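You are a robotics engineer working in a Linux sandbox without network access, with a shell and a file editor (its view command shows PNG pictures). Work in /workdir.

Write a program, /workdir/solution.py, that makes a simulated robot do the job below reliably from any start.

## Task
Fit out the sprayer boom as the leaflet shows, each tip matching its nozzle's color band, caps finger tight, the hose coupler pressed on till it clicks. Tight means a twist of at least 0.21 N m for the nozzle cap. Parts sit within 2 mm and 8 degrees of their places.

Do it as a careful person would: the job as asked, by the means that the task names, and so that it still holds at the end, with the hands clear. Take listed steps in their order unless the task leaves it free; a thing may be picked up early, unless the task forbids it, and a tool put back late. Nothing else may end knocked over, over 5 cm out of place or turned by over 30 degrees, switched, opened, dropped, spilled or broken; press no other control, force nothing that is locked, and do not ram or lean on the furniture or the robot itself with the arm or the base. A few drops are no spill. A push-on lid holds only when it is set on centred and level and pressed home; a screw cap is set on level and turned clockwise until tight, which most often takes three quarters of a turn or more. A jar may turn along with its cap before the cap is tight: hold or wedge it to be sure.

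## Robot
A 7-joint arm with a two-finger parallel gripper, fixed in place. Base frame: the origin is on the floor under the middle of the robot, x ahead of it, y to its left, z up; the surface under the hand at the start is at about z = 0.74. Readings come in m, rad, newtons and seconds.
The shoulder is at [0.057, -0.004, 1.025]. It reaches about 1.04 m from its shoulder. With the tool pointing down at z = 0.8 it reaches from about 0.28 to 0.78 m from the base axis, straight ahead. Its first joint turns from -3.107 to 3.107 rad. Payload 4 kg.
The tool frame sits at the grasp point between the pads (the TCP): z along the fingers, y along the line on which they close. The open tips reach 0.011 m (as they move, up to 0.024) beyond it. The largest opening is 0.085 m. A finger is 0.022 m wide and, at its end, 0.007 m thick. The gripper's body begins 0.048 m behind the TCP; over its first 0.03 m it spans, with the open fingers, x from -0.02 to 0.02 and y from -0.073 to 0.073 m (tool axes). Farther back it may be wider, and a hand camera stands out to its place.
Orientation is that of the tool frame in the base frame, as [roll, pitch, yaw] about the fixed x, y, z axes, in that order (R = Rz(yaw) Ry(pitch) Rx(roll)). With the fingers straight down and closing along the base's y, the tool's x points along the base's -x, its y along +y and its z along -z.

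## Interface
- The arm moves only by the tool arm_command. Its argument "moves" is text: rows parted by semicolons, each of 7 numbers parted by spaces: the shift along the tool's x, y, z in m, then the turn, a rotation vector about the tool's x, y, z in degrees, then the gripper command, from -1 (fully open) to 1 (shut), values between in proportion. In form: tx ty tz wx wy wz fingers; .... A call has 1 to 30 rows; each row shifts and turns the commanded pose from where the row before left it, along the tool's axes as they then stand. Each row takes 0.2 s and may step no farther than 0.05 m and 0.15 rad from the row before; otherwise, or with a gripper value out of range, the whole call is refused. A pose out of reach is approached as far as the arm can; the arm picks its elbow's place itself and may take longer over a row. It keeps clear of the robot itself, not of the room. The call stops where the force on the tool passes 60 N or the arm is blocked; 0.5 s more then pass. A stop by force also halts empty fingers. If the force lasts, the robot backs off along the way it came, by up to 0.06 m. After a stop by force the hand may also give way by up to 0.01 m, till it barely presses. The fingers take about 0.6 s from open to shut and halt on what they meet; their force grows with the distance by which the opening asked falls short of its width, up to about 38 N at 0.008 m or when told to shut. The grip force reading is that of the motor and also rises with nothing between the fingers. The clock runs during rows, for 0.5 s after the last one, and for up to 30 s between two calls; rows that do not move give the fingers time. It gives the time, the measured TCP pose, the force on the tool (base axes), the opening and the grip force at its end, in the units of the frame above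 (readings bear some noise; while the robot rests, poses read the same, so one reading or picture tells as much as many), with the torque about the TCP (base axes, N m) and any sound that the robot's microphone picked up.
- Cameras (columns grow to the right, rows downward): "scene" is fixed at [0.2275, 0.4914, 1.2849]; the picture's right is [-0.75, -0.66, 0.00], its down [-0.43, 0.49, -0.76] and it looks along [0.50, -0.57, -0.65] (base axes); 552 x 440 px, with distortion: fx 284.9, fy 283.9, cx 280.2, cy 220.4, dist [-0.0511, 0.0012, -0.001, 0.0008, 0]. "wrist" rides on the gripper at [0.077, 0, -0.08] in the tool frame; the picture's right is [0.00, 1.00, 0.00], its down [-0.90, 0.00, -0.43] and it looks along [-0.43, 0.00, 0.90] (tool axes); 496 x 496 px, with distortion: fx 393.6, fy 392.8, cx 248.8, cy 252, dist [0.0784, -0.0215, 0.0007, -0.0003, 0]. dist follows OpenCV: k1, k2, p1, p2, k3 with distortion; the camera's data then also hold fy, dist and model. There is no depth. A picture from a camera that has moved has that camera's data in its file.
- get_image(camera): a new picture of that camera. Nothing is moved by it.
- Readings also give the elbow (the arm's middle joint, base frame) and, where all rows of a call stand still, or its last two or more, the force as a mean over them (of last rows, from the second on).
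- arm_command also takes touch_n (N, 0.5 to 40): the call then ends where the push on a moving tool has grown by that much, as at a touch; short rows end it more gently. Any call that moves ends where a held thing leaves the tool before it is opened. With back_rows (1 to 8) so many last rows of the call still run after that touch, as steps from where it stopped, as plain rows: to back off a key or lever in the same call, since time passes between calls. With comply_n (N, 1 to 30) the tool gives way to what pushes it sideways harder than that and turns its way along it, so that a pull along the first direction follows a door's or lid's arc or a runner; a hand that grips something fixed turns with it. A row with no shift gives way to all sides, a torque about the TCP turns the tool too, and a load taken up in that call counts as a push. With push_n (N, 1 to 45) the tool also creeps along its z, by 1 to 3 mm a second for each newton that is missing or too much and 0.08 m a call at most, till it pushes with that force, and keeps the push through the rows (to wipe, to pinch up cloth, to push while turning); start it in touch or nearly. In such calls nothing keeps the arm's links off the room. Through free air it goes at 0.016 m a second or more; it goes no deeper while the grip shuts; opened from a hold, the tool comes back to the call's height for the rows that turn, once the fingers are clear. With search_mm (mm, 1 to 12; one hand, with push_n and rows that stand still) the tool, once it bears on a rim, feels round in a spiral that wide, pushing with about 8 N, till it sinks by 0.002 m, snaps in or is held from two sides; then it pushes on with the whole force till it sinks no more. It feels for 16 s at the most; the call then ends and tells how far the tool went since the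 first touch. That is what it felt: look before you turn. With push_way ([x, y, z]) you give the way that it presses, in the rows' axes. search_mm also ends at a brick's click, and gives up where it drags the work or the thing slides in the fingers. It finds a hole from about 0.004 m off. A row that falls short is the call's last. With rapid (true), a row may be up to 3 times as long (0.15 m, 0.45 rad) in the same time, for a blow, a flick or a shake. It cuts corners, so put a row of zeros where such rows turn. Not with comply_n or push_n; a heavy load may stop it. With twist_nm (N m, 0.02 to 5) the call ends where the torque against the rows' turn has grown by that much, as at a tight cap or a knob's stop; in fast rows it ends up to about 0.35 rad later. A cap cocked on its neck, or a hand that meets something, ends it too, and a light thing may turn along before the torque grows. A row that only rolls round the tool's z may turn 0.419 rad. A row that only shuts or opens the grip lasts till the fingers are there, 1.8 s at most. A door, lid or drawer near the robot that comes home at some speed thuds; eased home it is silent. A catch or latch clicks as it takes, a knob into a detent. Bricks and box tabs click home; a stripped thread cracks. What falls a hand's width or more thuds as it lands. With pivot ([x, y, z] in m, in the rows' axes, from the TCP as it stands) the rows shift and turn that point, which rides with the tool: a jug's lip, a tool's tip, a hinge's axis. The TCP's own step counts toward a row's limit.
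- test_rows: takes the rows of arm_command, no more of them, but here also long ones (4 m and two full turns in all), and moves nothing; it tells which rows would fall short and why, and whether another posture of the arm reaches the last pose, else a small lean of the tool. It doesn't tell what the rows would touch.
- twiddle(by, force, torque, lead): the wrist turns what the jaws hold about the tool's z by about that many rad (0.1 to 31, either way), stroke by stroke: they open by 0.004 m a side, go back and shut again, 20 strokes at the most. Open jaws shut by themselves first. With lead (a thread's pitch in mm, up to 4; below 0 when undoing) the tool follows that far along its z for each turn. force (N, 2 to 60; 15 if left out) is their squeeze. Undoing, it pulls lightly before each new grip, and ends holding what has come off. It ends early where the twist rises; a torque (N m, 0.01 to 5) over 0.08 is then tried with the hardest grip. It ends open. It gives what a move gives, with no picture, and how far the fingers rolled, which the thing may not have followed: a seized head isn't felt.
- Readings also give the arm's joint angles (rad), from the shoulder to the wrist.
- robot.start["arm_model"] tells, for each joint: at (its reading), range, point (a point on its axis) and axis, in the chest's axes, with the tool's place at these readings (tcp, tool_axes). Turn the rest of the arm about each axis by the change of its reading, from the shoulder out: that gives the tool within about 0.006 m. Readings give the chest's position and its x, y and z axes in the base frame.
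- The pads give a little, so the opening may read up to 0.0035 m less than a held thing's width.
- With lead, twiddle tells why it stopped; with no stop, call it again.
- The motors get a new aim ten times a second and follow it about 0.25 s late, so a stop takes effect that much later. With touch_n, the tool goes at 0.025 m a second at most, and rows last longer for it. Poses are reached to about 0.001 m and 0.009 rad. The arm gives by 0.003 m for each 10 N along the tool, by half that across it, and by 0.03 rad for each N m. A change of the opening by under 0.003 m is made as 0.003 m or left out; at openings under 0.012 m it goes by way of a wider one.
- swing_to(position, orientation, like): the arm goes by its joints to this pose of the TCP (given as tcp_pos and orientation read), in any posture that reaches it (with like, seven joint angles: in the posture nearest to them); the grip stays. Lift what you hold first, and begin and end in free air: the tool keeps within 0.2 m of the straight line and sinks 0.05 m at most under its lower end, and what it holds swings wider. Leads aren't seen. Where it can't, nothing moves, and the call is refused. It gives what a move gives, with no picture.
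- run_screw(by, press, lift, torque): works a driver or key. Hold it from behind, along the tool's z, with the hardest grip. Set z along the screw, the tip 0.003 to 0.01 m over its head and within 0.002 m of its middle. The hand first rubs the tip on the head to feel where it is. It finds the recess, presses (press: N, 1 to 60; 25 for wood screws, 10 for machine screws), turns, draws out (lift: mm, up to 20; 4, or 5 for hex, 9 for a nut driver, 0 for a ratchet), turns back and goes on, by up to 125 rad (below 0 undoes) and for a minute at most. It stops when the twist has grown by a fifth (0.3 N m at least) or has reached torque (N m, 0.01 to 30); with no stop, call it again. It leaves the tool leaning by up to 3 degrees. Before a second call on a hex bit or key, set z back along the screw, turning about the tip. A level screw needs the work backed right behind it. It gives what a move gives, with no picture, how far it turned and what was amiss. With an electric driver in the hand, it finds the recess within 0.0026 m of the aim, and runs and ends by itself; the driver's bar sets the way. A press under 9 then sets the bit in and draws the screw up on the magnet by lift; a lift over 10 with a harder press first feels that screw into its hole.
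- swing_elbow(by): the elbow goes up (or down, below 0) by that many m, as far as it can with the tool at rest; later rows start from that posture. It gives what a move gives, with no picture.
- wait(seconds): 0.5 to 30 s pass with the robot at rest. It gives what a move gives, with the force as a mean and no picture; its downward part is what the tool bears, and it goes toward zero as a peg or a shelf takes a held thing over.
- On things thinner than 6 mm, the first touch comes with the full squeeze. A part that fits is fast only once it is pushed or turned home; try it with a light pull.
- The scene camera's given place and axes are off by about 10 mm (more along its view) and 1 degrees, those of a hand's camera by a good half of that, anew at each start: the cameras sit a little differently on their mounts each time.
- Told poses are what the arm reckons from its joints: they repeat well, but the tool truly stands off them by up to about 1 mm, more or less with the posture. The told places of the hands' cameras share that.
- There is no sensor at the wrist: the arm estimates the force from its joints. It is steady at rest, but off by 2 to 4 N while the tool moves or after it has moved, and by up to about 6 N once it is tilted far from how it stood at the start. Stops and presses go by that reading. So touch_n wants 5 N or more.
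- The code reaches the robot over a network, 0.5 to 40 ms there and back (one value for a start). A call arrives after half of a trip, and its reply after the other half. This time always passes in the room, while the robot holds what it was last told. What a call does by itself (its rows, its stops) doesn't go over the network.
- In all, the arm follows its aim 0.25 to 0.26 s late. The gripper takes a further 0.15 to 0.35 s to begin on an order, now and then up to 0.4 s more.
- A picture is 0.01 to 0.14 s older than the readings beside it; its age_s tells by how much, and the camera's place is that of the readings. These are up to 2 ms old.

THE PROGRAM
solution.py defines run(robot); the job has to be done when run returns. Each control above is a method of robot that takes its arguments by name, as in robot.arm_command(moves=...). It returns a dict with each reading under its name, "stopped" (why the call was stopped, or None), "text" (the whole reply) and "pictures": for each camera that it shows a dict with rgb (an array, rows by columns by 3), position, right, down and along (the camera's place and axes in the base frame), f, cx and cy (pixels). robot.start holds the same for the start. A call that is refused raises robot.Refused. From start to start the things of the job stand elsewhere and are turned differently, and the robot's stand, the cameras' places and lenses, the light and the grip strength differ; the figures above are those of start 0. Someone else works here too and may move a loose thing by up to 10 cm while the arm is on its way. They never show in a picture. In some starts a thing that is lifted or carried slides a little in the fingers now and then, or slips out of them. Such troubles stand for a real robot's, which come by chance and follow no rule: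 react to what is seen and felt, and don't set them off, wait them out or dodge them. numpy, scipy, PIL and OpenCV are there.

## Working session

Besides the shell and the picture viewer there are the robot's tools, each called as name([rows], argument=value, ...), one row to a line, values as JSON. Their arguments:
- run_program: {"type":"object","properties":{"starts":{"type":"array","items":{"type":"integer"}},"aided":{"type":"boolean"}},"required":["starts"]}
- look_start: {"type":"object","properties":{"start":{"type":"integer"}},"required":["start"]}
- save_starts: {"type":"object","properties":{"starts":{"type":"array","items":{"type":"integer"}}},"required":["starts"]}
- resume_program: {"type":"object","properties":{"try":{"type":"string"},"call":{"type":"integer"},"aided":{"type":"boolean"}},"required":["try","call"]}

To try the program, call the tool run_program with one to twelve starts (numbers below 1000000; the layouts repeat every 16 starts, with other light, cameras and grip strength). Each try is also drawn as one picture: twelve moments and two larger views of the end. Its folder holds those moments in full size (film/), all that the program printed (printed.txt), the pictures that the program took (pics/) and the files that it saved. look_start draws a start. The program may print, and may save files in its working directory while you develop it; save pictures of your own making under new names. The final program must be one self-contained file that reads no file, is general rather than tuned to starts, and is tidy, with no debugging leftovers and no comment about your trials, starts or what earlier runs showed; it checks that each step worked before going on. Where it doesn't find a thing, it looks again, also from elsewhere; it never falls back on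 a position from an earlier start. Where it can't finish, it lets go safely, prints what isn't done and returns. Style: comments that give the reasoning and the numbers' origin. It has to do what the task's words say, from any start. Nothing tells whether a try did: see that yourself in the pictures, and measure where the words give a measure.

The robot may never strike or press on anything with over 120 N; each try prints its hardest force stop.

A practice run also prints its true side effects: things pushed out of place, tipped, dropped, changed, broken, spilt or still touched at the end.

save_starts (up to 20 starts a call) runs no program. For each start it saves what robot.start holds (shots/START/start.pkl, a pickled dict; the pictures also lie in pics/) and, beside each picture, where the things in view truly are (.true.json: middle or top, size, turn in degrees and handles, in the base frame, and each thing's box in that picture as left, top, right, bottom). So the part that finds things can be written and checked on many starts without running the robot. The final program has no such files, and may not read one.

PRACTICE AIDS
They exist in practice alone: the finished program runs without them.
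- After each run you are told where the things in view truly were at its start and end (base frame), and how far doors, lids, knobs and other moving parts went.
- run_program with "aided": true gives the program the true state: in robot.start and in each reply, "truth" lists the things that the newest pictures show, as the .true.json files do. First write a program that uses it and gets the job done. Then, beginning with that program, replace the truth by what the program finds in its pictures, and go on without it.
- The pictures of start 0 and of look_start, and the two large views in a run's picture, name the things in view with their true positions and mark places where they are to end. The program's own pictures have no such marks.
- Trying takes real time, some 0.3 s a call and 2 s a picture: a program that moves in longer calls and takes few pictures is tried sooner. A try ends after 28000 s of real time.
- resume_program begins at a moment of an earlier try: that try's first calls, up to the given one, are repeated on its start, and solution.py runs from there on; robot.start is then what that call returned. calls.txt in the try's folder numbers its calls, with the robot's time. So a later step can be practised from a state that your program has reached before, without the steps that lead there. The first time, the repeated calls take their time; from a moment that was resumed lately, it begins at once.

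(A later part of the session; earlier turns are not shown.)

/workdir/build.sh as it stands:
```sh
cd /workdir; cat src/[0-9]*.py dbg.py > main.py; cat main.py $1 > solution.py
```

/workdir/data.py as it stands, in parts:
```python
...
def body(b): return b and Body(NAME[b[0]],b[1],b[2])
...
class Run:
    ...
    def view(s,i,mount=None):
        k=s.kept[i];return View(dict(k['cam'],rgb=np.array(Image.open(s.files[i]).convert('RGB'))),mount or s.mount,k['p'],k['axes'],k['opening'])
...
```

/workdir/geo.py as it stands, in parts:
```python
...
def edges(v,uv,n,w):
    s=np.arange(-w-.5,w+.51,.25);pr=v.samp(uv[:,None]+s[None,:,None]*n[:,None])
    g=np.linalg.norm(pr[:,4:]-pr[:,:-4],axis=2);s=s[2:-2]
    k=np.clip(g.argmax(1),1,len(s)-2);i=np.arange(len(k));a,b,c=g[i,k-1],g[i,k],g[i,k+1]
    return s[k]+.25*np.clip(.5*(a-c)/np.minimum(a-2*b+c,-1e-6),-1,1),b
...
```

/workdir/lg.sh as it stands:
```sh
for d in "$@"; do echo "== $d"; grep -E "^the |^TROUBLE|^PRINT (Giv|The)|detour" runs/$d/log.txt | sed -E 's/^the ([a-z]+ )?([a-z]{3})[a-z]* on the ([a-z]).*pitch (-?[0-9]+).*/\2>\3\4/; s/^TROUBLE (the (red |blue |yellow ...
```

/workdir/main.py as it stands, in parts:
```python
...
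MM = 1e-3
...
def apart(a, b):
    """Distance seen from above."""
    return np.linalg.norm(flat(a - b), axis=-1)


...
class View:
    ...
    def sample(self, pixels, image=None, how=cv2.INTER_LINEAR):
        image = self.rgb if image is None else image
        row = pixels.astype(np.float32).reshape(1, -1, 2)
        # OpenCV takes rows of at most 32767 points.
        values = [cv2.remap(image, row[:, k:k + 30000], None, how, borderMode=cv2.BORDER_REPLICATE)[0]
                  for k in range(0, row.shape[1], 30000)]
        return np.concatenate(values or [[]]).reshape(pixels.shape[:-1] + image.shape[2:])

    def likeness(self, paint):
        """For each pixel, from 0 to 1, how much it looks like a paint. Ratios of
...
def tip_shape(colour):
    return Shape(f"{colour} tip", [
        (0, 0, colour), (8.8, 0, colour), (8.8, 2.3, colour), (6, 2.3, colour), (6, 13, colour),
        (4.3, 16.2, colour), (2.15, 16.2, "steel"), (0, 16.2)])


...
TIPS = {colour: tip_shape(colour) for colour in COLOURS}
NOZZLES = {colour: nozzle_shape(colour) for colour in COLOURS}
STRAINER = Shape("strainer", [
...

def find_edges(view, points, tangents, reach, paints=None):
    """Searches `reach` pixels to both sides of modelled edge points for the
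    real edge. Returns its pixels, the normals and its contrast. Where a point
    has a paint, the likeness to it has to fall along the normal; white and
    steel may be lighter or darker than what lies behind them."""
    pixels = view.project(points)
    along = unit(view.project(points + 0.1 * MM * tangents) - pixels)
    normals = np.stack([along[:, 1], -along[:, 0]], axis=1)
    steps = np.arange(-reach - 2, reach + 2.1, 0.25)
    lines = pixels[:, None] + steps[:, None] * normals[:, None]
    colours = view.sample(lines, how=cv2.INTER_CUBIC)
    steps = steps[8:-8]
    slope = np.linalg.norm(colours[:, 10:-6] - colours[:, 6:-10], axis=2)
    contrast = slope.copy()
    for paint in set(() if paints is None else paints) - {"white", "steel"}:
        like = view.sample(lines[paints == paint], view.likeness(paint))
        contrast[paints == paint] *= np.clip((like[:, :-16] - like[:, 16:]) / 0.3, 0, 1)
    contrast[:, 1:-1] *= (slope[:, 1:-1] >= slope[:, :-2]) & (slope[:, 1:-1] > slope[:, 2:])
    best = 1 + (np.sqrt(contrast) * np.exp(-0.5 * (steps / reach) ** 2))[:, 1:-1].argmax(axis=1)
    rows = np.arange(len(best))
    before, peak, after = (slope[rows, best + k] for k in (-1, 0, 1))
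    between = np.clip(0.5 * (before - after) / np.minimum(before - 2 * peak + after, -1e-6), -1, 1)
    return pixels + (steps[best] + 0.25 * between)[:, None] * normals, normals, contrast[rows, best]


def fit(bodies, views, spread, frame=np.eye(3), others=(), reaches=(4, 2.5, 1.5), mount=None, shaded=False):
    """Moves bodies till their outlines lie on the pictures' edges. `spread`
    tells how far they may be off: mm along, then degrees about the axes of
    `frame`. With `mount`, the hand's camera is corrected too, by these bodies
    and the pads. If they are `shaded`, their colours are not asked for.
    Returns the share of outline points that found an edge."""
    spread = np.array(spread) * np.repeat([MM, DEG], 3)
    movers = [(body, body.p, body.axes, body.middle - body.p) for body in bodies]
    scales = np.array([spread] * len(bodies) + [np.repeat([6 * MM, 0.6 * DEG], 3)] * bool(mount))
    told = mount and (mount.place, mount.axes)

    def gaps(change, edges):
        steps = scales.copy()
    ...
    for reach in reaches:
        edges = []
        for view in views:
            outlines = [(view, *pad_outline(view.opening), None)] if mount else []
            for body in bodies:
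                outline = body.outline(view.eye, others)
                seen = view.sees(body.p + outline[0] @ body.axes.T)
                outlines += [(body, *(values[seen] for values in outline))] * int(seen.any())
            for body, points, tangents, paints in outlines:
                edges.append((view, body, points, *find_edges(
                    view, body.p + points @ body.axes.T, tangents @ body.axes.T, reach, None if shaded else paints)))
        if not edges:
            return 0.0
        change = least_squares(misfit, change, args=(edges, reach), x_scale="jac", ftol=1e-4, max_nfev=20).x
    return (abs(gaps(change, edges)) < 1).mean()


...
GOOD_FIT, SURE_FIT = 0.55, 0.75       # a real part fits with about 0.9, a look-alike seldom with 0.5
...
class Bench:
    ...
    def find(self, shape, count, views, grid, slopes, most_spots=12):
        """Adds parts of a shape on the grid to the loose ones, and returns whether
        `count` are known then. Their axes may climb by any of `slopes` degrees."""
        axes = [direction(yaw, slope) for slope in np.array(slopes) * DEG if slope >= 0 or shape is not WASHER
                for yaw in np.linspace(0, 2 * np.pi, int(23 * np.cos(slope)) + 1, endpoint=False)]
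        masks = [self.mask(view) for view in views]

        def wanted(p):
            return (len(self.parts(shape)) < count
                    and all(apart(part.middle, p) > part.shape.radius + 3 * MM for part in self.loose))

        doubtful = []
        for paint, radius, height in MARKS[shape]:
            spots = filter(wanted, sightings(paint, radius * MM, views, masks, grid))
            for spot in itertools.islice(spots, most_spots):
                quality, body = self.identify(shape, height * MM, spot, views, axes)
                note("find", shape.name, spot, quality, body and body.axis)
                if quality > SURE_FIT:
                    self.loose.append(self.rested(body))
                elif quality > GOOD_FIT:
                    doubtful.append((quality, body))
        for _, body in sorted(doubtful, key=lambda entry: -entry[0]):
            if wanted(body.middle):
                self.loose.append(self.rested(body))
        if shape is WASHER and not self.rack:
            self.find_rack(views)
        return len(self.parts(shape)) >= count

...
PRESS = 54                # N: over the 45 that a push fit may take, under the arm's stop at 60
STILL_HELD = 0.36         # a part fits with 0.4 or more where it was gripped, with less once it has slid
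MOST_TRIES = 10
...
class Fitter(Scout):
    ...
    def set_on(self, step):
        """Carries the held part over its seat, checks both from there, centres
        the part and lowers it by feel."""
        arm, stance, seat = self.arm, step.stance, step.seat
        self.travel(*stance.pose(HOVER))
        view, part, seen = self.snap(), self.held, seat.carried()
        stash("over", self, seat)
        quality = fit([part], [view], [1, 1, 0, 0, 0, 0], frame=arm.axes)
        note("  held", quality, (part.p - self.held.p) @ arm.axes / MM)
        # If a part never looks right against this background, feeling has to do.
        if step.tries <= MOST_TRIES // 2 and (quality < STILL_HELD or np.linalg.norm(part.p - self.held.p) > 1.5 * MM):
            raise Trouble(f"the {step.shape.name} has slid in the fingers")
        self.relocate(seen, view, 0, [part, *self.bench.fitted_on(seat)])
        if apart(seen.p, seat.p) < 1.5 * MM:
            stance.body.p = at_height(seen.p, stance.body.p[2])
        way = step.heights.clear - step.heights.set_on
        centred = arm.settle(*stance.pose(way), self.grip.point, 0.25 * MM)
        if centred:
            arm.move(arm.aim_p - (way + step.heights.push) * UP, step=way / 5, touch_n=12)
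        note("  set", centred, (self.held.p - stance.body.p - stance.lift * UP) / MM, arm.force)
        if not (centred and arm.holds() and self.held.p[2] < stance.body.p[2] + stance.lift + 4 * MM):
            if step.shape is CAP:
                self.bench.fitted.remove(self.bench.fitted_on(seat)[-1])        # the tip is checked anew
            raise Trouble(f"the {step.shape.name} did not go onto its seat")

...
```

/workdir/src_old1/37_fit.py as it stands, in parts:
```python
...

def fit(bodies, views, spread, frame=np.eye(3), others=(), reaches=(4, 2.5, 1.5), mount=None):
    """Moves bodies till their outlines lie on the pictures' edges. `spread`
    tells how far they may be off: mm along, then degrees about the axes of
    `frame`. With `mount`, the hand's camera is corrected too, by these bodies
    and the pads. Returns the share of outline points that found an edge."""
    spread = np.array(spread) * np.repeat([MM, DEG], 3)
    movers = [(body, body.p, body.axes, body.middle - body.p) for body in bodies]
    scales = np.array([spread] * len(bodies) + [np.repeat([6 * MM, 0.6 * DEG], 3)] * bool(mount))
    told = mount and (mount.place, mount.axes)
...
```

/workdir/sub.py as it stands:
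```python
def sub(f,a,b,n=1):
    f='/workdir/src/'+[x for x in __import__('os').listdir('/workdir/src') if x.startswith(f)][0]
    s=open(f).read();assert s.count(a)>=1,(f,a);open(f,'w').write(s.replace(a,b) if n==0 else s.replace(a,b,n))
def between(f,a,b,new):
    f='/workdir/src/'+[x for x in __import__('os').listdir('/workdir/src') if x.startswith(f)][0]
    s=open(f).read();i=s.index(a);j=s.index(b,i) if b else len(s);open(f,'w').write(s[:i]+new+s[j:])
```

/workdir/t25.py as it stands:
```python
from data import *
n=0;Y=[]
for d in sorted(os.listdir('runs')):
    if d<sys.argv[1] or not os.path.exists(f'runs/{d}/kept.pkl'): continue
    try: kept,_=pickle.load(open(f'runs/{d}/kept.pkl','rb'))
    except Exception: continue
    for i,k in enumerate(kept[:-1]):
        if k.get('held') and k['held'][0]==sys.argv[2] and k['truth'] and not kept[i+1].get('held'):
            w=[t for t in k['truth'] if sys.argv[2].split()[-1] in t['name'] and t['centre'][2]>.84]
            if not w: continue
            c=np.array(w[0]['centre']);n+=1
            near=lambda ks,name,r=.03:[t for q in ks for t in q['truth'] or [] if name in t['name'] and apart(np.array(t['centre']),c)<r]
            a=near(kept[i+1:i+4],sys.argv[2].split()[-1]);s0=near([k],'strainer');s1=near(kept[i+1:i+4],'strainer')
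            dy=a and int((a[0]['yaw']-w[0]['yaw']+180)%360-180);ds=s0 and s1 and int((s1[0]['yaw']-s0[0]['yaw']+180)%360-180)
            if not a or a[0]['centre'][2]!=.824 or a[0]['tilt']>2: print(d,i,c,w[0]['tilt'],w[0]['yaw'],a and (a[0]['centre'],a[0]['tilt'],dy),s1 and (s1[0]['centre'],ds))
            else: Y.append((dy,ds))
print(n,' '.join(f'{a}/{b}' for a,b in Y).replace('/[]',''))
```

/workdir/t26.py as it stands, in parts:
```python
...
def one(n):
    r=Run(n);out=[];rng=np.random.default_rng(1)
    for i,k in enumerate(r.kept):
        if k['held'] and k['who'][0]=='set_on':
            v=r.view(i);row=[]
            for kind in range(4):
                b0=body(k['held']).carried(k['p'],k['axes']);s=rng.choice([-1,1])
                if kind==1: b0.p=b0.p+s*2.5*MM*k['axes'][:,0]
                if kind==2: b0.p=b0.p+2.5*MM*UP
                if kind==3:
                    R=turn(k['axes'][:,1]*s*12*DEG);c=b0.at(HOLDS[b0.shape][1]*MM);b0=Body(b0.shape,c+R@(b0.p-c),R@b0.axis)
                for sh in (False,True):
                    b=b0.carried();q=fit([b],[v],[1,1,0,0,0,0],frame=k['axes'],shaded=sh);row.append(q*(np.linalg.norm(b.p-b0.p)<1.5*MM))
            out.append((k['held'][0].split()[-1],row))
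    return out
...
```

```bash
cd /workdir && cat src/30_view.py
```

```text
# ---------------------------------------------------------------- pictures

class Mount:
    """Place and axes (right, down, along) of a camera on what carries it."""

    def __init__(self, place, axes):
        self.place, self.axes = np.array(place, float), np.array(axes, float)
        self.gains = np.full(3, 1 / 255)

    @classmethod
    def told(cls, picture, p=np.zeros(3), axes=np.eye(3)):
        camera = np.stack([picture["right"], picture["down"], picture["along"]], axis=1)
        return cls(axes.T @ (picture["position"] - p), turn(rotvec(axes.T @ camera)))


class View:
    """A picture with its camera. For the hand's camera p, axes and opening
    are those of the tool when it was taken."""

    def __init__(self, picture, mount, p=np.zeros(3), axes=np.eye(3), opening=None):
        self.rgb = np.asarray(picture["rgb"], np.float32)
        self.focal = np.array([picture["f"], picture.get("fy", picture["f"])])
        self.middle = np.array([picture["cx"], picture["cy"]])
        self.dist = np.array(picture.get("dist", np.zeros(5)), float)
        self.mount, self.p, self.axes, self.opening = mount, p, axes, opening
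        self.likenesses = {}

    @property
    def eye(self):
        return self.p + self.axes @ self.mount.place

    def project(self, points):
        q = (points - self.eye) @ (self.axes @ self.mount.axes)
        depth = np.maximum(q[..., 2], 1e-6)
        x, y = q[..., 0] / depth, q[..., 1] / depth
        k1, k2, p1, p2, k3 = self.dist
        # Beyond the picture's corners the lens polynomial would fold back.
        x, y = np.clip(x, -2, 2), np.clip(y, -2, 2)
        r2 = np.minimum(x * x + y * y, 2.5)
        gain = 1 + r2 * (k1 + r2 * (k2 + r2 * k3))
        bent = np.stack([x * gain + 2 * p1 * x * y + p2 * (r2 + 2 * x * x),
                         y * gain + 2 * p2 * x * y + p1 * (r2 + 2 * y * y)], axis=-1)
        return bent * self.focal + self.middle

    def camera_rays(self, pixels):
        bent = ((pixels - self.middle) / self.focal).reshape(-1, 1, 2)
        xy = cv2.undistortPoints(bent, np.eye(3), self.dist)[:, 0]
        return unit(np.c_[xy, np.ones(len(xy))])

    def sample(self, pixels, image=None, how=cv2.INTER_LINEAR):
        image = self.rgb if image is None else image
        row = pixels.astype(np.float32).reshape(1, -1, 2)
        # OpenCV takes rows of at most 32767 points.
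        values = [cv2.remap(image, row[:, k:k + 30000], None, how, borderMode=cv2.BORDER_REPLICATE)[0]
                  for k in range(0, row.shape[1], 30000)]
        return np.concatenate(values or [[]]).reshape(pixels.shape[:-1] + image.shape[2:])

    def likeness(self, paint):
        """For each pixel, from 0 to 1, how much it looks like a paint. Ratios of
        channels hardly change in shadow; each ramp runs from beyond the value
        of the wood and the other paints to just short of the paint's own."""
        if paint not in self.likenesses:
            r, g, b = np.moveaxis(cv2.GaussianBlur(self.rgb, (0, 0), 0.7) * self.mount.gains + 0.01, -1, 0)
            grey = (r + g + b) / 3
            plain = ramp(np.minimum(np.minimum(r, g), b) / np.maximum(np.maximum(r, g), b), 0.7, 0.88)
            # Gloss adds white, which leaves the hue: 0 for red, 0.15 for the washers, 0.55 for wood.
            hue = (g - b) / np.maximum(r - b, 0.01)
            reddish = ramp((g + 0.02) / r, 0.85, 0.7)
            self.likenesses[paint] = {
                "red": lambda: reddish * ramp(hue, 0.3, 0.1),
                "orange": lambda: reddish * ramp(hue, 0.45, 0.25) * ramp(g / r, 0.28, 0.37),
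                "yellow": lambda: ramp(b / np.minimum(r, g), 0.65, 0.35),
                "brass": lambda: ramp(b / np.minimum(r, g), 0.7, 0.4),
                "blue": lambda: ramp(r / b, 1.0, 0.5) * ramp(g / b, 1.1, 0.9),
                "green": lambda: ramp(np.maximum(r, b) / g, 1.0, 0.7),
                "black": lambda: ramp(np.log(grey), np.log(0.6), np.log(0.04)) * 2,
                "white": lambda: plain * ramp(grey, 0.1, 0.6),
                "grey": lambda: plain * ramp(grey, 0.05, 0.15),
            }[paint]().astype(np.float32)
        return self.likenesses[paint]

    def in_frame(self, pixels, border=4):
        size = np.array(self.rgb.shape[1::-1])
        return np.all((pixels >= border) & (pixels < size - border), axis=-1)

    def behind_fingers(self, points):
        """Whether a finger (pad, backing or knuckle, as boxes) hides the points."""
        hidden = np.zeros(points.shape[:-1], bool)
        if self.opening is None:
            return hidden
        sight = (points - self.p) @ self.axes - self.mount.place + 1e-9
        corner = np.array([0, self.opening / 2, fingertip_reach(self.opening)])
        for box, side in itertools.product(FINGER_BOXES, ([1, 1, 1], [1, -1, 1])):
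            a, b = (((corner + end) * side - self.mount.place) / sight for end in box)
            enter, leave = np.minimum(a, b).max(axis=-1), np.maximum(a, b).min(axis=-1)
            hidden |= (enter < leave) & (enter < 1) & (leave > 0)
        return hidden

    def far_points(self):
        """A point 1 m away for every fourth pixel."""
        pixels = np.mgrid[0:self.rgb.shape[1]:4, 0:self.rgb.shape[0]:4].T
        rays = self.camera_rays(pixels.reshape(-1, 2)) @ (self.axes @ self.mount.axes).T
        return self.eye + rays.reshape(*pixels.shape[:2], 3)

    def finger_mask(self):
        return self.behind_fingers(self.far_points).astype(np.float32)

    def shows(self, pixels, mask=None):
        """Whether pixels lie in the picture and outside a mask over far_points."""
        return self.in_frame(pixels) & (self.sample(pixels / 4, self.finger_mask if mask is None else mask) < 0.3)

    def sees(self, points):
        return self.in_frame(self.project(points)) & ~self.behind_fingers(points)


# Opposite corners in tool axes from the middle of a pad's tip edge, measured
# in the hand's pictures, with 0.5 mm to spare for blur.
FINGER_BOXES = np.array([[[-11.5, -0.5, -40], [11.5, 7.2, 0.3]],
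                         [[-12, 6, -40], [12, 14, -7]],
                         [[-16, 0, -70], [16, 45, -33]]]) * MM


def table_grid(centre, half, step, z, heading=0.0):
    """A level grid of points; its columns run along `heading`."""
    u = np.arange(-half[0], half[0] + step / 2, step)
    v = np.arange(-half[1], half[1] + step / 2, step)
    return (at_height(centre, z) + u[None, :, None] * direction(heading)
            + v[:, None, None] * direction(heading + np.pi / 2))


def spot_plate(views, around, span, step, headings):
    """The boom's green plate within `span` of a place: how much greener it is
    than its surroundings (0 to 1), its middle and its heading."""
    grid = table_grid(around, [span + 0.28] * 2, step, TABLE_Z + PLATE_HEIGHT)
    total, count = np.zeros(grid.shape[:2], np.float32), np.full(grid.shape[:2], 0.01, np.float32)
    for view in views:
        r, g, b = np.moveaxis(np.log(cv2.GaussianBlur(view.rgb, (0, 0), 0.7) + 12), -1, 0)
        seen = view.sees(grid)
        total += seen * view.sample(view.project(grid), ramp(np.minimum(g - r + 0.05, g - b), 0, 0.12))
        count += seen
    offsets = table_grid(np.zeros(3), [int(0.28 / step) * step] * 2, step, 0)
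    best = (0.0, around, 0.0)
    for heading in headings:
        outside = np.maximum(abs(offsets @ direction(heading)) - PLATE_HALF[0],
                             abs(offsets @ direction(heading + np.pi / 2)) - PLATE_HALF[1])
        plate, rim = outside < 0, (outside >= 0) & (outside < 0.035)
        score = cv2.filter2D(total / count, -1, plate / plate.sum() - rim / rim.sum()) * (apart(grid, around) < span)
        cell = np.unravel_index(score.argmax(), score.shape)
        if score[cell] > best[0]:
            best = (score[cell], grid[cell], heading)
    return best
```

```bash
cd /workdir && python - <<'EOF'
from sub import *
sub('37','reach, None if shaded else paints)))','reach, paints, shaded)))')
sub('37','def find_edges(view, points, tangents, reach, paints=None):','def find_edges(view, points, tangents, reach, paints=None, shaded=False):')
sub('37','''        like = view.sample(lines[paints == paint], view.likeness(paint))
''','''        like = view.sample(lines[paints == paint], view.likeness(paint))
        if shaded and paint == "blue":        # which turns black in the light off the wood
            like += view.sample(lines[paints == paint], view.likeness("black"))
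''')
sub('37',"If they are `shaded`, their colours are not asked for.","`shaded` bodies are those between the fingers.")
EOF
sh build.sh; OMP_NUM_THREADS=1 python t26.py 041 028 027 | grep -A1 tip
```

```text
tip 78 lowest [0.   0.25 0.28 0.28] [0.   0.62 0.68 0.72]
   pass [0.91 0.18 0.58 0.86] [0.99 0.22 0.62 0.92] [0.99 0.06 0.51 0.76]
```

```bash
cd /workdir && python - <<'EOF'
from sub import *
sub('37','''            for body, points, tangents, paints in outlines:
                edges.append((view, body, points, *find_edges(
                    view, body.p + points @ body.axes.T, tangents @ body.axes.T, reach, paints, shaded)))''','''            for body, points, tangents, paints in outlines:
                found = find_edges(view, body.p + points @ body.axes.T, tangents @ body.axes.T, reach, paints)
                edges.append((view, body, points, *found))''')
sub('37','def find_edges(view, points, tangents, reach, paints=None, shaded=False):','def find_edges(view, points, tangents, reach, paints=None):')
sub('37','''        if shaded and paint == "blue":        # which turns black in the light off the wood
            like += view.sample(lines[paints == paint], view.likeness("black"))
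''','')
sub('37',''' `shaded` bodies are those between the fingers.
    Returns''',' Returns')
sub('37',', mount=None, shaded=False):',', mount=None):')
sub('35','''NOZZLES = {''','''# Between the fingers, lit only from the wood, blue looks black.
SHADED = {TIPS["blue"]: tip_shape("black")}
NOZZLES = {''')
sub('70','''        quality = fit([part], [view], [1, 1, 0, 0, 0, 0], frame=arm.axes)''','''        part.shape = SHADED.get(part.shape, part.shape)
        quality = fit([part], [view], [1, 1, 0, 0, 0, 0], frame=arm.axes)''')
EOF
sed -i "s/b=b0.carried();q=fit(\[b\],\[v\],\[1,1,0,0,0,0\],frame=k\['axes'\],shaded=sh)/b=b0.carried();b.shape=SHADED.get(b.shape,b.shape) if sh else b.shape;q=fit([b],[v],[1,1,0,0,0,0],frame=k['axes'])/" t26.py; sh build.sh; OMP_NUM_THREADS=1 python t26.py 041 028 027 | grep -A1 tip; sed -n '135,175p' runs/041_start209/log.txt | grep -vE "None$|PRINT" | grep -vE "^find.* 0\.[0-4][0-9][0-9] \[" | cut -c1-170; grep -E "relocate" runs/041*/log.txt | awk '{for(i=4;i<=6;i++) if ($i ~ /^[01]\.[0-9]+$/ && $i<0.7) {print $1,$3,$4,$5,$6; break}}' | cut -c10-
```

```text
tip 78 lowest [0.   0.25 0.28 0.28] [0.   0.62 0.68 0.72]
   pass [0.91 0.18 0.58 0.86] [0.99 0.22 0.59 0.92] [0.99 0.06 0.51 0.74]
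 detour 62.500 0.000 0.000 2.693 [ 0.0885 -0.4906  0.7442] [0.366  0.2113 0.9063]
  relocate 56 washer 0.952 [ 0.2698 -0.154   0.    ]
   settle 1 [-0.1846 -0.1641  0.1014]
  opening 14.700 4.300 [ 0.203   0.1736 -0.023 ]
TROUBLE the washer is not between the pads
find washer [ 0.0471 -0.5321  0.7466] 0.977 [0.0215 0.9998 0.0005]
find washer [ 0.0488 -0.5288  0.7466] 0.992 [-0.0248 -0.9997  0.0017]
 detour -77.500 0.000 4.229 1.816 [ 0.1083 -0.5702  0.7442] [ 0.4226 -0.      0.9063]
  relocate 63 washer 0.980 [0.0674 0.125  0.    ]
   settle 5 [-0.2403  0.3266  0.2721]
  opening 14.700 4.200 [-0.3718  0.2573 -0.1912]
TROUBLE the washer is not between the pads
find washer [ 0.0471 -0.5276  0.7466] 0.992 [-0.0144 -0.9999 -0.0018]
find washer [ 0.0462 -0.5289  0.7466] 0.952 [0.0225 0.9997 0.0022]
 detour 62.500 0.000 1.987 2.693 [ 0.0885 -0.4906  0.7442] [0.366  0.2113 0.9063]
  relocate 70 washer 0.952 [0.3195 0.0674 0.    ]
   settle 3 [-0.4169  0.2203  0.1726]
  opening 15.300 4.200 [-0.1035  0.4214 -0.2566]
find washer [ 0.0852 -0.4942  0.7466] 0.930 [0. 0. 1.]
find washer [ 0.0875 -0.4918  0.7466] 1.000 [0. 0. 1.]
the washer on the yellow nozzle cost 3.150 pitch -10 off -0.009 [ 0.0863 -0.4929  0.7406] 0.319 0.593 lift 1.057
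  relocate 77 washer 1.000 [0.2437 0.1016 0.    ]
   settle 4 [ 0.2874 -0.1964  0.4305]
  opening 15.300 4.500 [-0.2747 -0.201   0.1704]
  held 0.706 [ 0.2023 -0.0282  0.    ]
  relocate 78 yellow nozzle 0.729 [-0.0897 -0.1239  0.    ]
   settle 1 [0.071  0.0842 0.2265]
  set True [-0.375  -0.1765  0.2744] [-0.5 -0.8  1.8]
  sits 79 1 0.848 [-0.3704  0.2175  0.    ]
the blue tip on the blue nozzle cost 0.375 pitch -5 off 0.000 [ 0.0064 -0.6305  0.7406] 0.009 0.033 lift 0.000
  relocate 80 blue tip 1.000 [-0.1306  0.0549  0.    ]
   settle 4 [ 0.2718 -0.3936  0.0002]
  opening 12.000 20.000 [ 0.3428 -0.3007  0.0308]
  STOP stopped in row 8: the held thing left the tool; the commanded pose is now the measured one  heard: thud, thud, thud stopped in row 8: the held thing left the tool;
TROUBLE a move ended early (stopped in row 8: the held thing left the tool; the commanded pose is now the measured one)
  sits 81 1 0.000 [0. 0. 0.]
  sits 84 3 0.000 [0. 0. 0.]
   settle 1 [ 0.0884 -0.245   0.5933]
start209/log.txt: 22 red nozzle 0.543
start209/log.txt: 25 red nozzle 0.641
start209/log.txt: 28 red nozzle 0.688
start209/log.txt: 31 red nozzle 0.000
start210/log.txt: 36 yellow nozzle 0.664
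start210/log.txt: 42 yellow nozzle 0.654
start210/log.txt: 48 yellow nozzle 0.689
start210/log.txt: 53 yellow nozzle 0.686
start211/log.txt: 22 red nozzle 0.613
start211/log.txt: 25 red nozzle 0.630
start211/log.txt: 28 red nozzle 0.573
start211/log.txt: 31 red nozzle 0.695
start211/log.txt: 36 yellow nozzle 0.471
start211/log.txt: 42 yellow nozzle 0.689
start212/log.txt: 22 red nozzle 0.650
start212/log.txt: 25 red nozzle 0.667
start212/log.txt: 28 red nozzle 0.689
start212/log.txt: 31 red nozzle 0.681
start212/log.txt: 51 blue nozzle 0.695
start213/log.txt: 95 inlet 0.000 [0.
start214/log.txt: 28 red nozzle 0.667
start214/log.txt: 31 red nozzle 0.640
start214/log.txt: 49 strainer 0.512 [0.4886
start215/log.txt: 22 red nozzle 0.653
start215/log.txt: 25 red nozzle 0.649
start215/log.txt: 28 red nozzle 0.648
start215/log.txt: 31 red nozzle 0.685
start215/log.txt: 36 yellow nozzle 0.544
start216/log.txt: 25 red nozzle 0.698
start216/log.txt: 28 red nozzle 0.646
start216/log.txt: 31 red nozzle 0.610
start216/log.txt: 36 yellow nozzle 0.569
start216/log.txt: 62 inlet 0.000 [0.
start217/log.txt: 64 washer 0.488 [
start217/log.txt: 78 washer 0.544 [0.4944
start217/log.txt: 99 washer 0.696 [
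start217/log.txt: 106 washer 0.553 [
start222/log.txt: 22 red nozzle 0.680
start222/log.txt: 54 coupler 0.699 [-2.2541
start222/log.txt: 55 inlet 0.000 [0.
start223/log.txt: 25 red nozzle 0.654
start223/log.txt: 31 red nozzle 0.688
```

```bash
cd /workdir && grep -n "GOOD_FIT =" src/*.py; python - <<'EOF'
from sub import *
sub('70','''        if quality > GOOD_FIT:
            body.p, body.axes = trial.p, trial.axes
        return quality > GOOD_FIT
''','''        # Less proof is needed that it has stayed than that it has moved.
        shows = quality > (WEAK_FIT if apart(trial.p, body.p) < MM else GOOD_FIT)
        if shows:
            body.p, body.axes = trial.p, trial.axes
        return shows
''')
sub('70','STILL_HELD = 0.36         # a part fits with 0.4 or more where it was gripped, with less once it has slid','WEAK_FIT = 0.36           # half hidden or in shade, a part at its place still fits with 0.45 or more')
sub('70','STILL_HELD','WEAK_FIT',0)
EOF
sh build.sh; python -c "import solution"
```

```text
(no output)
```

run_program(starts=[218,219,220,221,234,235,236,237,225,230,228,232], aided=true)

```text
start 218: the program ran to its end; ended at 1638 s after 687 calls; force stops 0; side effects: none; picture: runs/042_start218/film.png
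truly, at the start (base frame, m): nozzle strainer middle [0.671, 0.412, 0.756], turned 72.0 degrees; sealing washer middle [0.476, 0.251, 0.769], turned -85.0 degrees; red spray tip middle [0.356, -0.052, 0.748], turned 98.0 degrees; nozzle strainer middle [0.352, 0.254, 0.756], turned -26.0 degrees; sealing washer middle [0.479, 0.211, 0.769], turned -85.0 degrees; yellow spray tip middle [0.487, 0.076, 0.748], turned 158.0 degrees; nozzle strainer middle [0.373, 0.194, 0.756], turned 74.0 degrees; sealing washer middle [0.483, 0.172, 0.769], turned -85.0 degrees; blue spray tip middle [0.534, 0.339, 0.748], turned 167.0 degrees; nozzle cap middle [0.36, 0.06, 0.748], turned -177.0 degrees; nozzle cap middle [0.613, -0.147, 0.748], turned -142.0 degrees; nozzle cap middle [0.436, -0.164, 0.748], turned 144.0 degrees; hose coupler middle [0.488, -0.025, 0.755], turned 36.0 degrees; nozzle rack middle [0.474, 0.271, 0.756], turned -85.0 degrees
truly, at the end (base frame, m): yellow spray tip middle [0.59, 0.151, 0.834], turned 156.0 degrees; blue spray tip middle [0.59, -0.039, 0.834], turned -19.0 degrees; nozzle cap middle [0.59, 0.34, 0.824], turned 142.0 degrees; nozzle cap middle [0.59, 0.15, 0.824], turned 145.0 degrees; nozzle cap middle [0.59, -0.04, 0.824], turned 60.0 degrees; hose coupler middle [0.59, 0.055, 0.821], turned -60.0 degrees; nozzle rack middle [0.474, 0.271, 0.756], turned -85.0 degrees; leaflet middle [0.809, 0.271, 0.873], turned -92.0 degrees

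start 219: the program ran to its end; ended at 1160 s after 528 calls; force stops 0; side effects: none; picture: runs/042_start219/film.png
truly, at the start (base frame, m): nozzle strainer middle [0.659, 0.45, 0.756], turned -179.0 degrees; sealing washer middle [0.631, 0.367, 0.769], turned -87.0 degrees; red spray tip middle [0.689, 0.294, 0.748], turned 14.0 degrees; nozzle strainer middle [0.5, 0.398, 0.756], turned -43.0 degrees; sealing washer middle [0.633, 0.327, 0.769], turned -87.0 degrees; yellow spray tip middle [0.554, -0.004, 0.748], turned 151.0 degrees; nozzle strainer middle [0.654, 0.139, 0.756], turned -46.0 degrees; sealing washer middle [0.635, 0.287, 0.769], turned -87.0 degrees; blue spray tip middle [0.535, 0.062, 0.748], turned 131.0 degrees; nozzle cap middle [0.671, -0.053, 0.748], turned -167.0 degrees; nozzle cap middle [0.527, 0.307, 0.748], turned 45.0 degrees; nozzle cap middle [0.511, 0.127, 0.748], turned 122.0 degrees; hose coupler middle [0.637, 0.196, 0.755], turned -95.0 degrees
truly, at the end (base frame, m): red spray tip middle [0.74, 0.39, 0.834], turned 29.0 degrees; yellow spray tip middle [0.74, 0.2, 0.834], turned 161.0 degrees; nozzle cap middle [0.74, 0.2, 0.824], turned 136.0 degrees; nozzle cap middle [0.74, 0.01, 0.824], turned -69.0 degrees; nozzle cap middle [0.74, 0.39, 0.824], turned 37.0 degrees; hose coupler middle [0.74, 0.105, 0.821], turned -125.0 degrees; leaflet middle [0.958, 0.203, 0.873], turned -107.0 degrees; nozzle rack middle [0.63, 0.387, 0.756], turned -87.0 degrees

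start 220: the program ran to its end; ended at 1072 s after 460 calls; force stops 0; side effects: none; picture: runs/042_start220/film.png
truly, at the start (base frame, m): nozzle strainer middle [0.387, -0.39, 0.756], turned 154.0 degrees; sealing washer middle [0.323, -0.473, 0.769], turned 179.0 degrees; red spray tip middle [0.232, -0.413, 0.748], turned -160.0 degrees; nozzle strainer middle [0.267, -0.571, 0.764], turned 163.0 degrees; sealing washer middle [0.283, -0.472, 0.769], turned 179.0 degrees; nozzle strainer middle [0.271, -0.534, 0.756], turned -75.0 degrees; sealing washer middle [0.243, -0.472, 0.769], turned 179.0 degrees; blue spray tip middle [0.314, -0.342, 0.748], turned -26.0 degrees; nozzle cap middle [0.319, -0.538, 0.748], turned 175.0 degrees; nozzle cap middle [0.157, -0.498, 0.748], turned 80.0 degrees; nozzle cap middle [0.218, -0.362, 0.748], turned 141.0 degrees; hose coupler middle [0.08, -0.433, 0.755], turned 18.0 degrees; nozzle rack middle [0.343, -0.474, 0.756], turned 179.0 degrees; leaflet middle [0.098, -0.78, 0.873], turned 170.0 degrees
truly, at the end (base frame, m): red spray tip middle [0.39, -0.59, 0.834], turned -160.0 degrees; yellow spray tip middle [0.2, -0.59, 0.834], turned 52.0 degrees; nozzle cap middle [0.2, -0.59, 0.824], turned 124.0 degrees; nozzle cap middle [0.01, -0.59, 0.824], turned 72.0 degrees; nozzle cap middle [0.39, -0.59, 0.824], turned 104.0 degrees; hose coupler middle [0.105, -0.59, 0.821], turned 137.0 degrees; leaflet middle [0.098, -0.78, 0.873], turned 170.0 degrees; nozzle rack middle [0.343, -0.474, 0.756], turned 179.0 degrees

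start 221: the program ran to its end; ended at 1083 s after 479 calls; force stops 0; side effects: none; picture: runs/042_start221/film.png
truly, at the start (base frame, m): nozzle strainer middle [0.446, 0.415, 0.756], turned 168.0 degrees; sealing washer middle [0.57, 0.25, 0.769], turned -90.0 degrees; red spray tip middle [0.576, 0.116, 0.748], turned -145.0 degrees; nozzle strainer middle [0.768, 0.157, 0.756], turned -27.0 degrees; sealing washer middle [0.57, 0.21, 0.769], turned -90.0 degrees; yellow spray tip middle [0.465, 0.191, 0.748], turned -83.0 degrees; nozzle strainer middle [0.666, 0.421, 0.756], turned -131.0 degrees; sealing washer middle [0.57, 0.17, 0.769], turned -90.0 degrees; blue spray tip middle [0.594, 0.024, 0.748], turned 32.0 degrees; nozzle cap middle [0.634, 0.214, 0.748], turned -163.0 degrees; nozzle cap middle [0.605, -0.03, 0.748], turned -164.0 degrees; nozzle cap middle [0.533, -0.035, 0.748], turned -172.0 degrees; hose coupler middle [0.624, -0.173, 0.755], turned -94.0 degrees; nozzle rack middle [0.57, 0.27, 0.756], turned -90.0 degrees
truly, at the end (base frame, m): red spray tip middle [0.69, 0.29, 0.834], turned 160.0 degrees; blue spray tip middle [0.69, -0.09, 0.834], turned 16.0 degrees; nozzle cap middle [0.69, 0.1, 0.824], turned 141.0 degrees; nozzle cap middle [0.69, -0.09, 0.824], turned 130.0 degrees; nozzle cap middle [0.69, 0.29, 0.824], turned 154.0 degrees; hose coupler middle [0.69, 0.005, 0.821], turned 126.0 degrees; leaflet middle [0.91, 0.113, 0.873], turned -89.0 degrees; nozzle rack middle [0.57, 0.27, 0.756], turned -90.0 degrees

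start 234: the program ran to its end; ended at 1646 s after 715 calls; force stops 0; side effects: none; picture: runs/042_start234/film.png
truly, at the start (base frame, m): nozzle strainer middle [0.671, 0.412, 0.756], turned 72.0 degrees; sealing washer middle [0.476, 0.251, 0.769], turned -85.0 degrees; red spray tip middle [0.356, -0.052, 0.748], turned 98.0 degrees; nozzle strainer middle [0.352, 0.254, 0.756], turned -26.0 degrees; sealing washer middle [0.479, 0.211, 0.769], turned -85.0 degrees; nozzle strainer middle [0.373, 0.194, 0.756], turned 74.0 degrees; sealing washer middle [0.483, 0.171, 0.769], turned -85.0 degrees; blue spray tip middle [0.534, 0.339, 0.748], turned 167.0 degrees; nozzle cap middle [0.36, 0.06, 0.748], turned -177.0 degrees; nozzle cap middle [0.613, -0.147, 0.748], turned -142.0 degrees; nozzle cap middle [0.436, -0.164, 0.748], turned 144.0 degrees; hose coupler middle [0.488, -0.026, 0.755], turned 36.0 degrees; nozzle rack middle [0.474, 0.271, 0.756], turned -85.0 degrees
truly, at the end (base frame, m): blue spray tip middle [0.59, -0.04, 0.834], turned -21.0 degrees; nozzle cap middle [0.59, -0.04, 0.824], turned 89.0 degrees; nozzle cap middle [0.59, 0.15, 0.824], turned 165.0 degrees; nozzle cap middle [0.59, 0.34, 0.824], turned 132.0 degrees; hose coupler middle [0.59, 0.055, 0.821], turned 118.0 degrees; nozzle rack middle [0.474, 0.271, 0.756], turned -85.0 degrees; leaflet middle [0.809, 0.27, 0.873], turned -92.0 degrees

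start 235: the program ran to its end; ended at 1143 s after 507 calls; force stops 0; side effects: none; picture: runs/042_start235/film.png
truly, at the start (base frame, m): nozzle strainer middle [0.659, 0.449, 0.756], turned -179.0 degrees; sealing washer middle [0.631, 0.367, 0.769], turned -87.0 degrees; red spray tip middle [0.69, 0.294, 0.748], turned 14.0 degrees; nozzle strainer middle [0.5, 0.398, 0.756], turned -43.0 degrees; sealing washer middle [0.633, 0.327, 0.769], turned -87.0 degrees; yellow spray tip middle [0.554, -0.005, 0.748], turned 151.0 degrees; nozzle strainer middle [0.654, 0.139, 0.756], turned -46.0 degrees; sealing washer middle [0.635, 0.287, 0.769], turned -87.0 degrees; blue spray tip middle [0.535, 0.062, 0.748], turned 131.0 degrees; nozzle cap middle [0.671, -0.053, 0.748], turned -167.0 degrees; nozzle cap middle [0.527, 0.307, 0.748], turned 45.0 degrees; nozzle cap middle [0.511, 0.127, 0.748], turned 122.0 degrees; hose coupler middle [0.637, 0.196, 0.755], turned -95.0 degrees; nozzle rack middle [0.631, 0.387, 0.756], turned -87.0 degrees
truly, at the end (base frame, m): red spray tip middle [0.74, 0.39, 0.834], turned 34.0 degrees; yellow spray tip middle [0.74, 0.2, 0.834], turned 149.0 degrees; nozzle cap middle [0.74, 0.01, 0.824], turned 117.0 degrees; nozzle cap middle [0.74, 0.2, 0.824], turned -56.0 degrees; nozzle cap middle [0.74, 0.39, 0.824], turned 47.0 degrees; hose coupler middle [0.74, 0.105, 0.821], turned -126.0 degrees; leaflet middle [0.958, 0.202, 0.873], turned -107.0 degrees; nozzle rack middle [0.63, 0.387, 0.756], turned -87.0 degrees

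start 236: the program ran to its end; ended at 1180 s after 519 calls; force stops 0; side effects: none; picture: runs/042_start236/film.png
truly, at the start (base frame, m): nozzle strainer middle [0.387, -0.39, 0.756], turned 154.0 degrees; sealing washer middle [0.323, -0.473, 0.769], turned 179.0 degrees; red spray tip middle [0.232, -0.413, 0.748], turned -160.0 degrees; nozzle strainer middle [0.267, -0.571, 0.764], turned 163.0 degrees; sealing washer middle [0.283, -0.472, 0.769], turned 179.0 degrees; yellow spray tip middle [-0.045, -0.459, 0.748], turned 39.0 degrees; nozzle strainer middle [0.271, -0.534, 0.756], turned -75.0 degrees; sealing washer middle [0.243, -0.472, 0.769], turned 179.0 degrees; blue spray tip middle [0.314, -0.342, 0.748], turned -26.0 degrees; nozzle cap middle [0.319, -0.538, 0.748], turned 175.0 degrees; nozzle cap middle [0.157, -0.498, 0.748], turned 80.0 degrees; nozzle cap middle [0.218, -0.362, 0.748], turned 141.0 degrees; hose coupler middle [0.08, -0.433, 0.755], turned 18.0 degrees
truly, at the end (base frame, m): red spray tip middle [0.39, -0.59, 0.834], turned -162.0 degrees; yellow spray tip middle [0.2, -0.59, 0.834], turned 126.0 degrees; nozzle cap middle [0.2, -0.59, 0.824], turned 92.0 degrees; nozzle cap middle [0.01, -0.59, 0.824], turned 46.0 degrees; nozzle cap middle [0.39, -0.59, 0.824], turned 79.0 degrees; hose coupler middle [0.105, -0.59, 0.821], turned 140.0 degrees; leaflet middle [0.098, -0.78, 0.873], turned 170.0 degrees; nozzle rack middle [0.343, -0.474, 0.756], turned 179.0 degrees

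start 237: the program ran to its end; ended at 974 s after 489 calls; force stops 0; side effects: none; picture: runs/042_start237/film.png
truly, at the start (base frame, m): nozzle strainer middle [0.446, 0.415, 0.756], turned 168.0 degrees; sealing washer middle [0.57, 0.25, 0.769], turned -90.0 degrees; red spray tip middle [0.576, 0.116, 0.748], turned -145.0 degrees; nozzle strainer middle [0.768, 0.157, 0.756], turned -27.0 degrees; sealing washer middle [0.57, 0.21, 0.769], turned -90.0 degrees; yellow spray tip middle [0.465, 0.191, 0.748], turned -83.0 degrees; nozzle strainer middle [0.666, 0.421, 0.756], turned -131.0 degrees; blue spray tip middle [0.594, 0.024, 0.748], turned 32.0 degrees; nozzle cap middle [0.634, 0.214, 0.748], turned -163.0 degrees; nozzle cap middle [0.605, -0.03, 0.748], turned -164.0 degrees; nozzle cap middle [0.533, -0.035, 0.748], turned -172.0 degrees; hose coupler middle [0.624, -0.173, 0.755], turned -94.0 degrees
truly, at the end (base frame, m): red spray tip middle [0.69, 0.29, 0.834], turned 156.0 degrees; yellow spray tip middle [0.465, 0.191, 0.748], turned -83.0 degrees; blue spray tip middle [0.594, 0.024, 0.748], turned 32.0 degrees; nozzle cap middle [0.634, 0.214, 0.748], turned -163.0 degrees; nozzle cap middle [0.605, -0.03, 0.748], turned -164.0 degrees; nozzle cap middle [0.69, 0.29, 0.824], turned 138.0 degrees; hose coupler middle [0.624, -0.173, 0.755], turned -94.0 degrees; nozzle rack middle [0.57, 0.27, 0.756], turned -90.0 degrees

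start 225: the program ran to its end; ended at 1317 s after 567 calls; force stops 0; side effects: none; picture: runs/042_start225/film.png
truly, at the start (base frame, m): nozzle strainer middle [0.333, -0.627, 0.756], turned 90.0 degrees; red spray tip middle [0.267, -0.527, 0.748], turned 99.0 degrees; yellow spray tip middle [0.206, -0.547, 0.748], turned 26.0 degrees; nozzle strainer middle [0.495, -0.494, 0.756], turned 14.0 degrees; sealing washer middle [0.322, -0.55, 0.769], turned 178.0 degrees; nozzle cap middle [0.4, -0.48, 0.748], turned 161.0 degrees; nozzle cap middle [0.01, -0.566, 0.748], turned -151.0 degrees; nozzle cap middle [0.148, -0.5, 0.748], turned -55.0 degrees; hose coupler middle [0.239, -0.611, 0.755], turned 27.0 degrees
truly, at the end (base frame, m): red spray tip middle [0.44, -0.69, 0.834], turned 56.0 degrees; yellow spray tip middle [0.25, -0.69, 0.834], turned 21.0 degrees; nozzle cap middle [0.25, -0.69, 0.824], turned 67.0 degrees; nozzle cap middle [0.06, -0.69, 0.824], turned 141.0 degrees; nozzle cap middle [0.44, -0.69, 0.824], turned -148.0 degrees; hose coupler middle [0.155, -0.69, 0.821], turned 34.0 degrees; leaflet middle [0.333, -0.897, 0.873], turned 177.0 degrees; nozzle rack middle [0.422, -0.554, 0.756], turned 178.0 degrees

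start 230: the program ran to its end; ended at 1094 s after 487 calls; force stops 0; side effects: none; picture: runs/042_start230/film.png
truly, at the start (base frame, m): nozzle strainer middle [0.556, 0.541, 0.756], turned -102.0 degrees; sealing washer middle [0.522, 0.34, 0.769], turned -82.0 degrees; red spray tip middle [0.501, 0.111, 0.748], turned -137.0 degrees; nozzle strainer middle [0.404, 0.277, 0.756], turned 123.0 degrees; sealing washer middle [0.528, 0.301, 0.769], turned -82.0 degrees; yellow spray tip middle [0.398, 0.073, 0.748], turned 98.0 degrees; nozzle strainer middle [0.449, 0.257, 0.756], turned 102.0 degrees; sealing washer middle [0.533, 0.261, 0.769], turned -82.0 degrees; blue spray tip middle [0.447, 0.078, 0.748], turned 65.0 degrees; nozzle cap middle [0.594, -0.116, 0.748], turned -117.0 degrees; nozzle cap middle [0.416, -0.007, 0.748], turned 25.0 degrees; nozzle cap middle [0.463, 0.175, 0.748], turned -114.0 degrees; hose coupler middle [0.491, -0.086, 0.755], turned 43.0 degrees; nozzle rack middle [0.52, 0.36, 0.756], turned -82.0 degrees
truly, at the end (base frame, m): blue spray tip middle [0.64, 0.01, 0.834], turned 49.0 degrees; nozzle cap middle [0.64, 0.2, 0.824], turned -153.0 degrees; nozzle cap middle [0.64, 0.01, 0.824], turned -30.0 degrees; hose coupler middle [0.64, 0.105, 0.821], turned 131.0 degrees; leaflet middle [0.845, 0.126, 0.873], turned -105.0 degrees; nozzle rack middle [0.52, 0.36, 0.756], turned -82.0 degrees

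start 228: the program ran to its end; ended at 1203 s after 533 calls; force stops 0; side effects: none; picture: runs/042_start228/film.png
truly, at the start (base frame, m): nozzle strainer middle [0.554, 0.267, 0.756], turned -104.0 degrees; sealing washer middle [0.642, 0.169, 0.769], turned -82.0 degrees; red spray tip middle [0.558, -0.131, 0.748], turned 177.0 degrees; nozzle strainer middle [0.536, 0.229, 0.756], turned 52.0 degrees; sealing washer middle [0.648, 0.129, 0.769], turned -82.0 degrees; yellow spray tip middle [0.552, 0.0, 0.748], turned -42.0 degrees; nozzle strainer middle [0.71, 0.013, 0.764], turned 9.0 degrees; sealing washer middle [0.654, 0.09, 0.769], turned -82.0 degrees; blue spray tip middle [0.501, -0.28, 0.748], turned 148.0 degrees; nozzle cap middle [0.567, -0.255, 0.748], turned 9.0 degrees; nozzle cap middle [0.601, -0.055, 0.748], turned 6.0 degrees; nozzle cap middle [0.661, -0.047, 0.748], turned 116.0 degrees; hose coupler middle [0.581, -0.195, 0.755], turned 155.0 degrees; nozzle rack middle [0.639, 0.188, 0.756], turned -82.0 degrees
truly, at the end (base frame, m): yellow spray tip middle [0.74, 0.05, 0.834], turned -34.0 degrees; blue spray tip middle [0.74, -0.14, 0.834], turned 161.0 degrees; nozzle cap middle [0.74, 0.05, 0.824], turned 38.0 degrees; nozzle cap middle [0.74, -0.14, 0.824], turned 47.0 degrees; hose coupler middle [0.74, -0.045, 0.821], turned 142.0 degrees; nozzle rack middle [0.639, 0.188, 0.756], turned -82.0 degrees; leaflet middle [0.987, 0.111, 0.873], turned -79.0 degrees

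start 232: the program ran to its end; ended at 1221 s after 535 calls; force stops 0; side effects: none; picture: runs/042_start232/film.png
truly, at the start (base frame, m): nozzle strainer middle [0.598, 0.331, 0.756], turned 125.0 degrees; red spray tip middle [0.435, -0.009, 0.748], turned -44.0 degrees; yellow spray tip middle [0.461, 0.207, 0.748], turned 108.0 degrees; nozzle strainer middle [0.61, 0.252, 0.764], turned -30.0 degrees; nozzle cap middle [0.547, -0.002, 0.748], turned -1.0 degrees; nozzle cap middle [0.457, 0.278, 0.748], turned -133.0 degrees; nozzle cap middle [0.502, -0.08, 0.748], turned -128.0 degrees; hose coupler middle [0.544, 0.104, 0.755], turned -131.0 degrees
truly, at the end (base frame, m): blue spray tip middle [0.64, 0.061, 0.834], turned 4.0 degrees; nozzle cap middle [0.64, 0.25, 0.824], turned -36.0 degrees; nozzle cap middle [0.64, 0.44, 0.824], turned 124.0 degrees; nozzle cap middle [0.64, 0.06, 0.824], turned 176.0 degrees; hose coupler middle [0.64, 0.155, 0.821], turned 110.0 degrees; leaflet middle [0.863, 0.255, 0.873], turned -83.0 degrees; nozzle rack middle [0.52, 0.42, 0.756], turned -90.0 degrees
```

```bash
cd /workdir; sh lg.sh $(ls runs | grep ^042) | grep -v '^$'; python t25.py 042 washer
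```

```text
== 042_start218
str>r0 was>r0 tip>r0 cap>r0 str>b0 str>y10 was>b0 was>y0 !nudged !askew det !pads det was>y0 tip>b0 tip>y0 cap>b0 !slid cap>b0 cap>y0 det cou>i-55 !slid cou>i0 DONE 
== 042_start219
str>r-25 was>r-20 tip>r-15 cap>r-20 str>b-5 str>y-15 was>b-5 was>y-10 tip>b-5 tip>y-10 cap>b-5 cap>y-10 cou>i45 DONE 
== 042_start220
str>r-5 was>r-5 tip>r-5 cap>r-5 str>b0 str>y-5 was>b0 was>y0 tip>b0 tip>y0 cap>b0 cap>y0 cou>i45 DONE 
== 042_start221
str>r-5 was>r-5 tip>r-5 cap>r-5 str>b-10 str>y-15 was>b0 was>y0 tip>b0 tip>y0 cap>b0 cap>y0 cou>i45 DONE 
== 042_start225
str>r-25 was>r-25 tip>r-25 cap>r-25 str>b-5 str>y-5 was>b-5 was>y-10 tip>b-5 tip>y-10 cap>b-5 cap>y-10 cou>i40 !did not come up det cou>i45 DONE 
== 042_start228
str>r-10 was>r-10 tip>r-10 cap>r-10 str>b-5 str>y-5 was>b-5 was>y-5 tip>b-5 tip>y-5 cap>b-5 cap>y-5 det cou>i45 DONE 
== 042_start230
str>r-5 was>r-5 tip>r-10 cap>r-5 str>b0 str>y-10 was>b0 was>y0 tip>b0 tip>y0 cap>b0 cap>y0 cou>i50 DONE 
== 042_start232
str>r-10 !pads str>r-10 was>r-10 tip>r-15 cap>r-15 str>b-5 str>y47 was>b0 was>y0 tip>b5 tip>y0 cap>b0 cap>y0 cou>i-55 DONE 
== 042_start234
str>r0 !pads str>r0 was>r0 tip>r0 cap>r0 det str>b47 !noseat str>b0 str>y10 was>b0 was>y0 tip>b0 tip>y0 cap>b0 cap>y0 det cou>i-55 DONE 
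== 042_start235
str>r-25 was>r-20 tip>r-15 cap>r-20 str>b-5 str>y-15 was>b-5 was>y-10 tip>b-5 tip>y-10 cap>b-5 cap>y-10 cou>i45 DONE 
== 042_start236
str>r-5 was>r-5 tip>r-5 cap>r-5 str>b0 str>y-5 was>b0 was>y0 tip>b0 tip>y0 !pads tip>y0 cap>b0 cap>y0 cou>i45 DONE 
== 042_start237
str>r-5 was>r-5 tip>r-5 cap>r-5 str>b-10 str>y-15 was>b0 was>y0 !nudged !notin 3x!UNSEEN PRINT Giving up, since UNSEEN.  
042_start218 42 [0.59 0.15 0.88] 1 -116.0 ([0.59, 0.145, 0.829], 47, -48) ([0.59, 0.15, 0.806], -11)
042_start218 71 [0.59 0.15 0.88] 180 40.0 ([0.59, 0.15, 0.824], 180, -2) ([0.59, 0.149, 0.806], 0)
042_start237 42 [0.69 0.1  0.88] 2 -138.0 ([0.69, 0.1, 0.822], 0, -34) ([0.69, 0.1, 0.81], -26)
37 2/0 -9/1 4/0 3/0 -2/0 3/0 3/0 3/0 4/0 2/-1 -1/0 5/0 4/0 -2/0 4/0 2/0 1/0 -3/0 2/0 2/0 -2/-1 2/0 1/0 6/0 5/0 -11/0 1/-1 4/0 -4/0 3/0 2/0 -2/0 13/0 3/0
```

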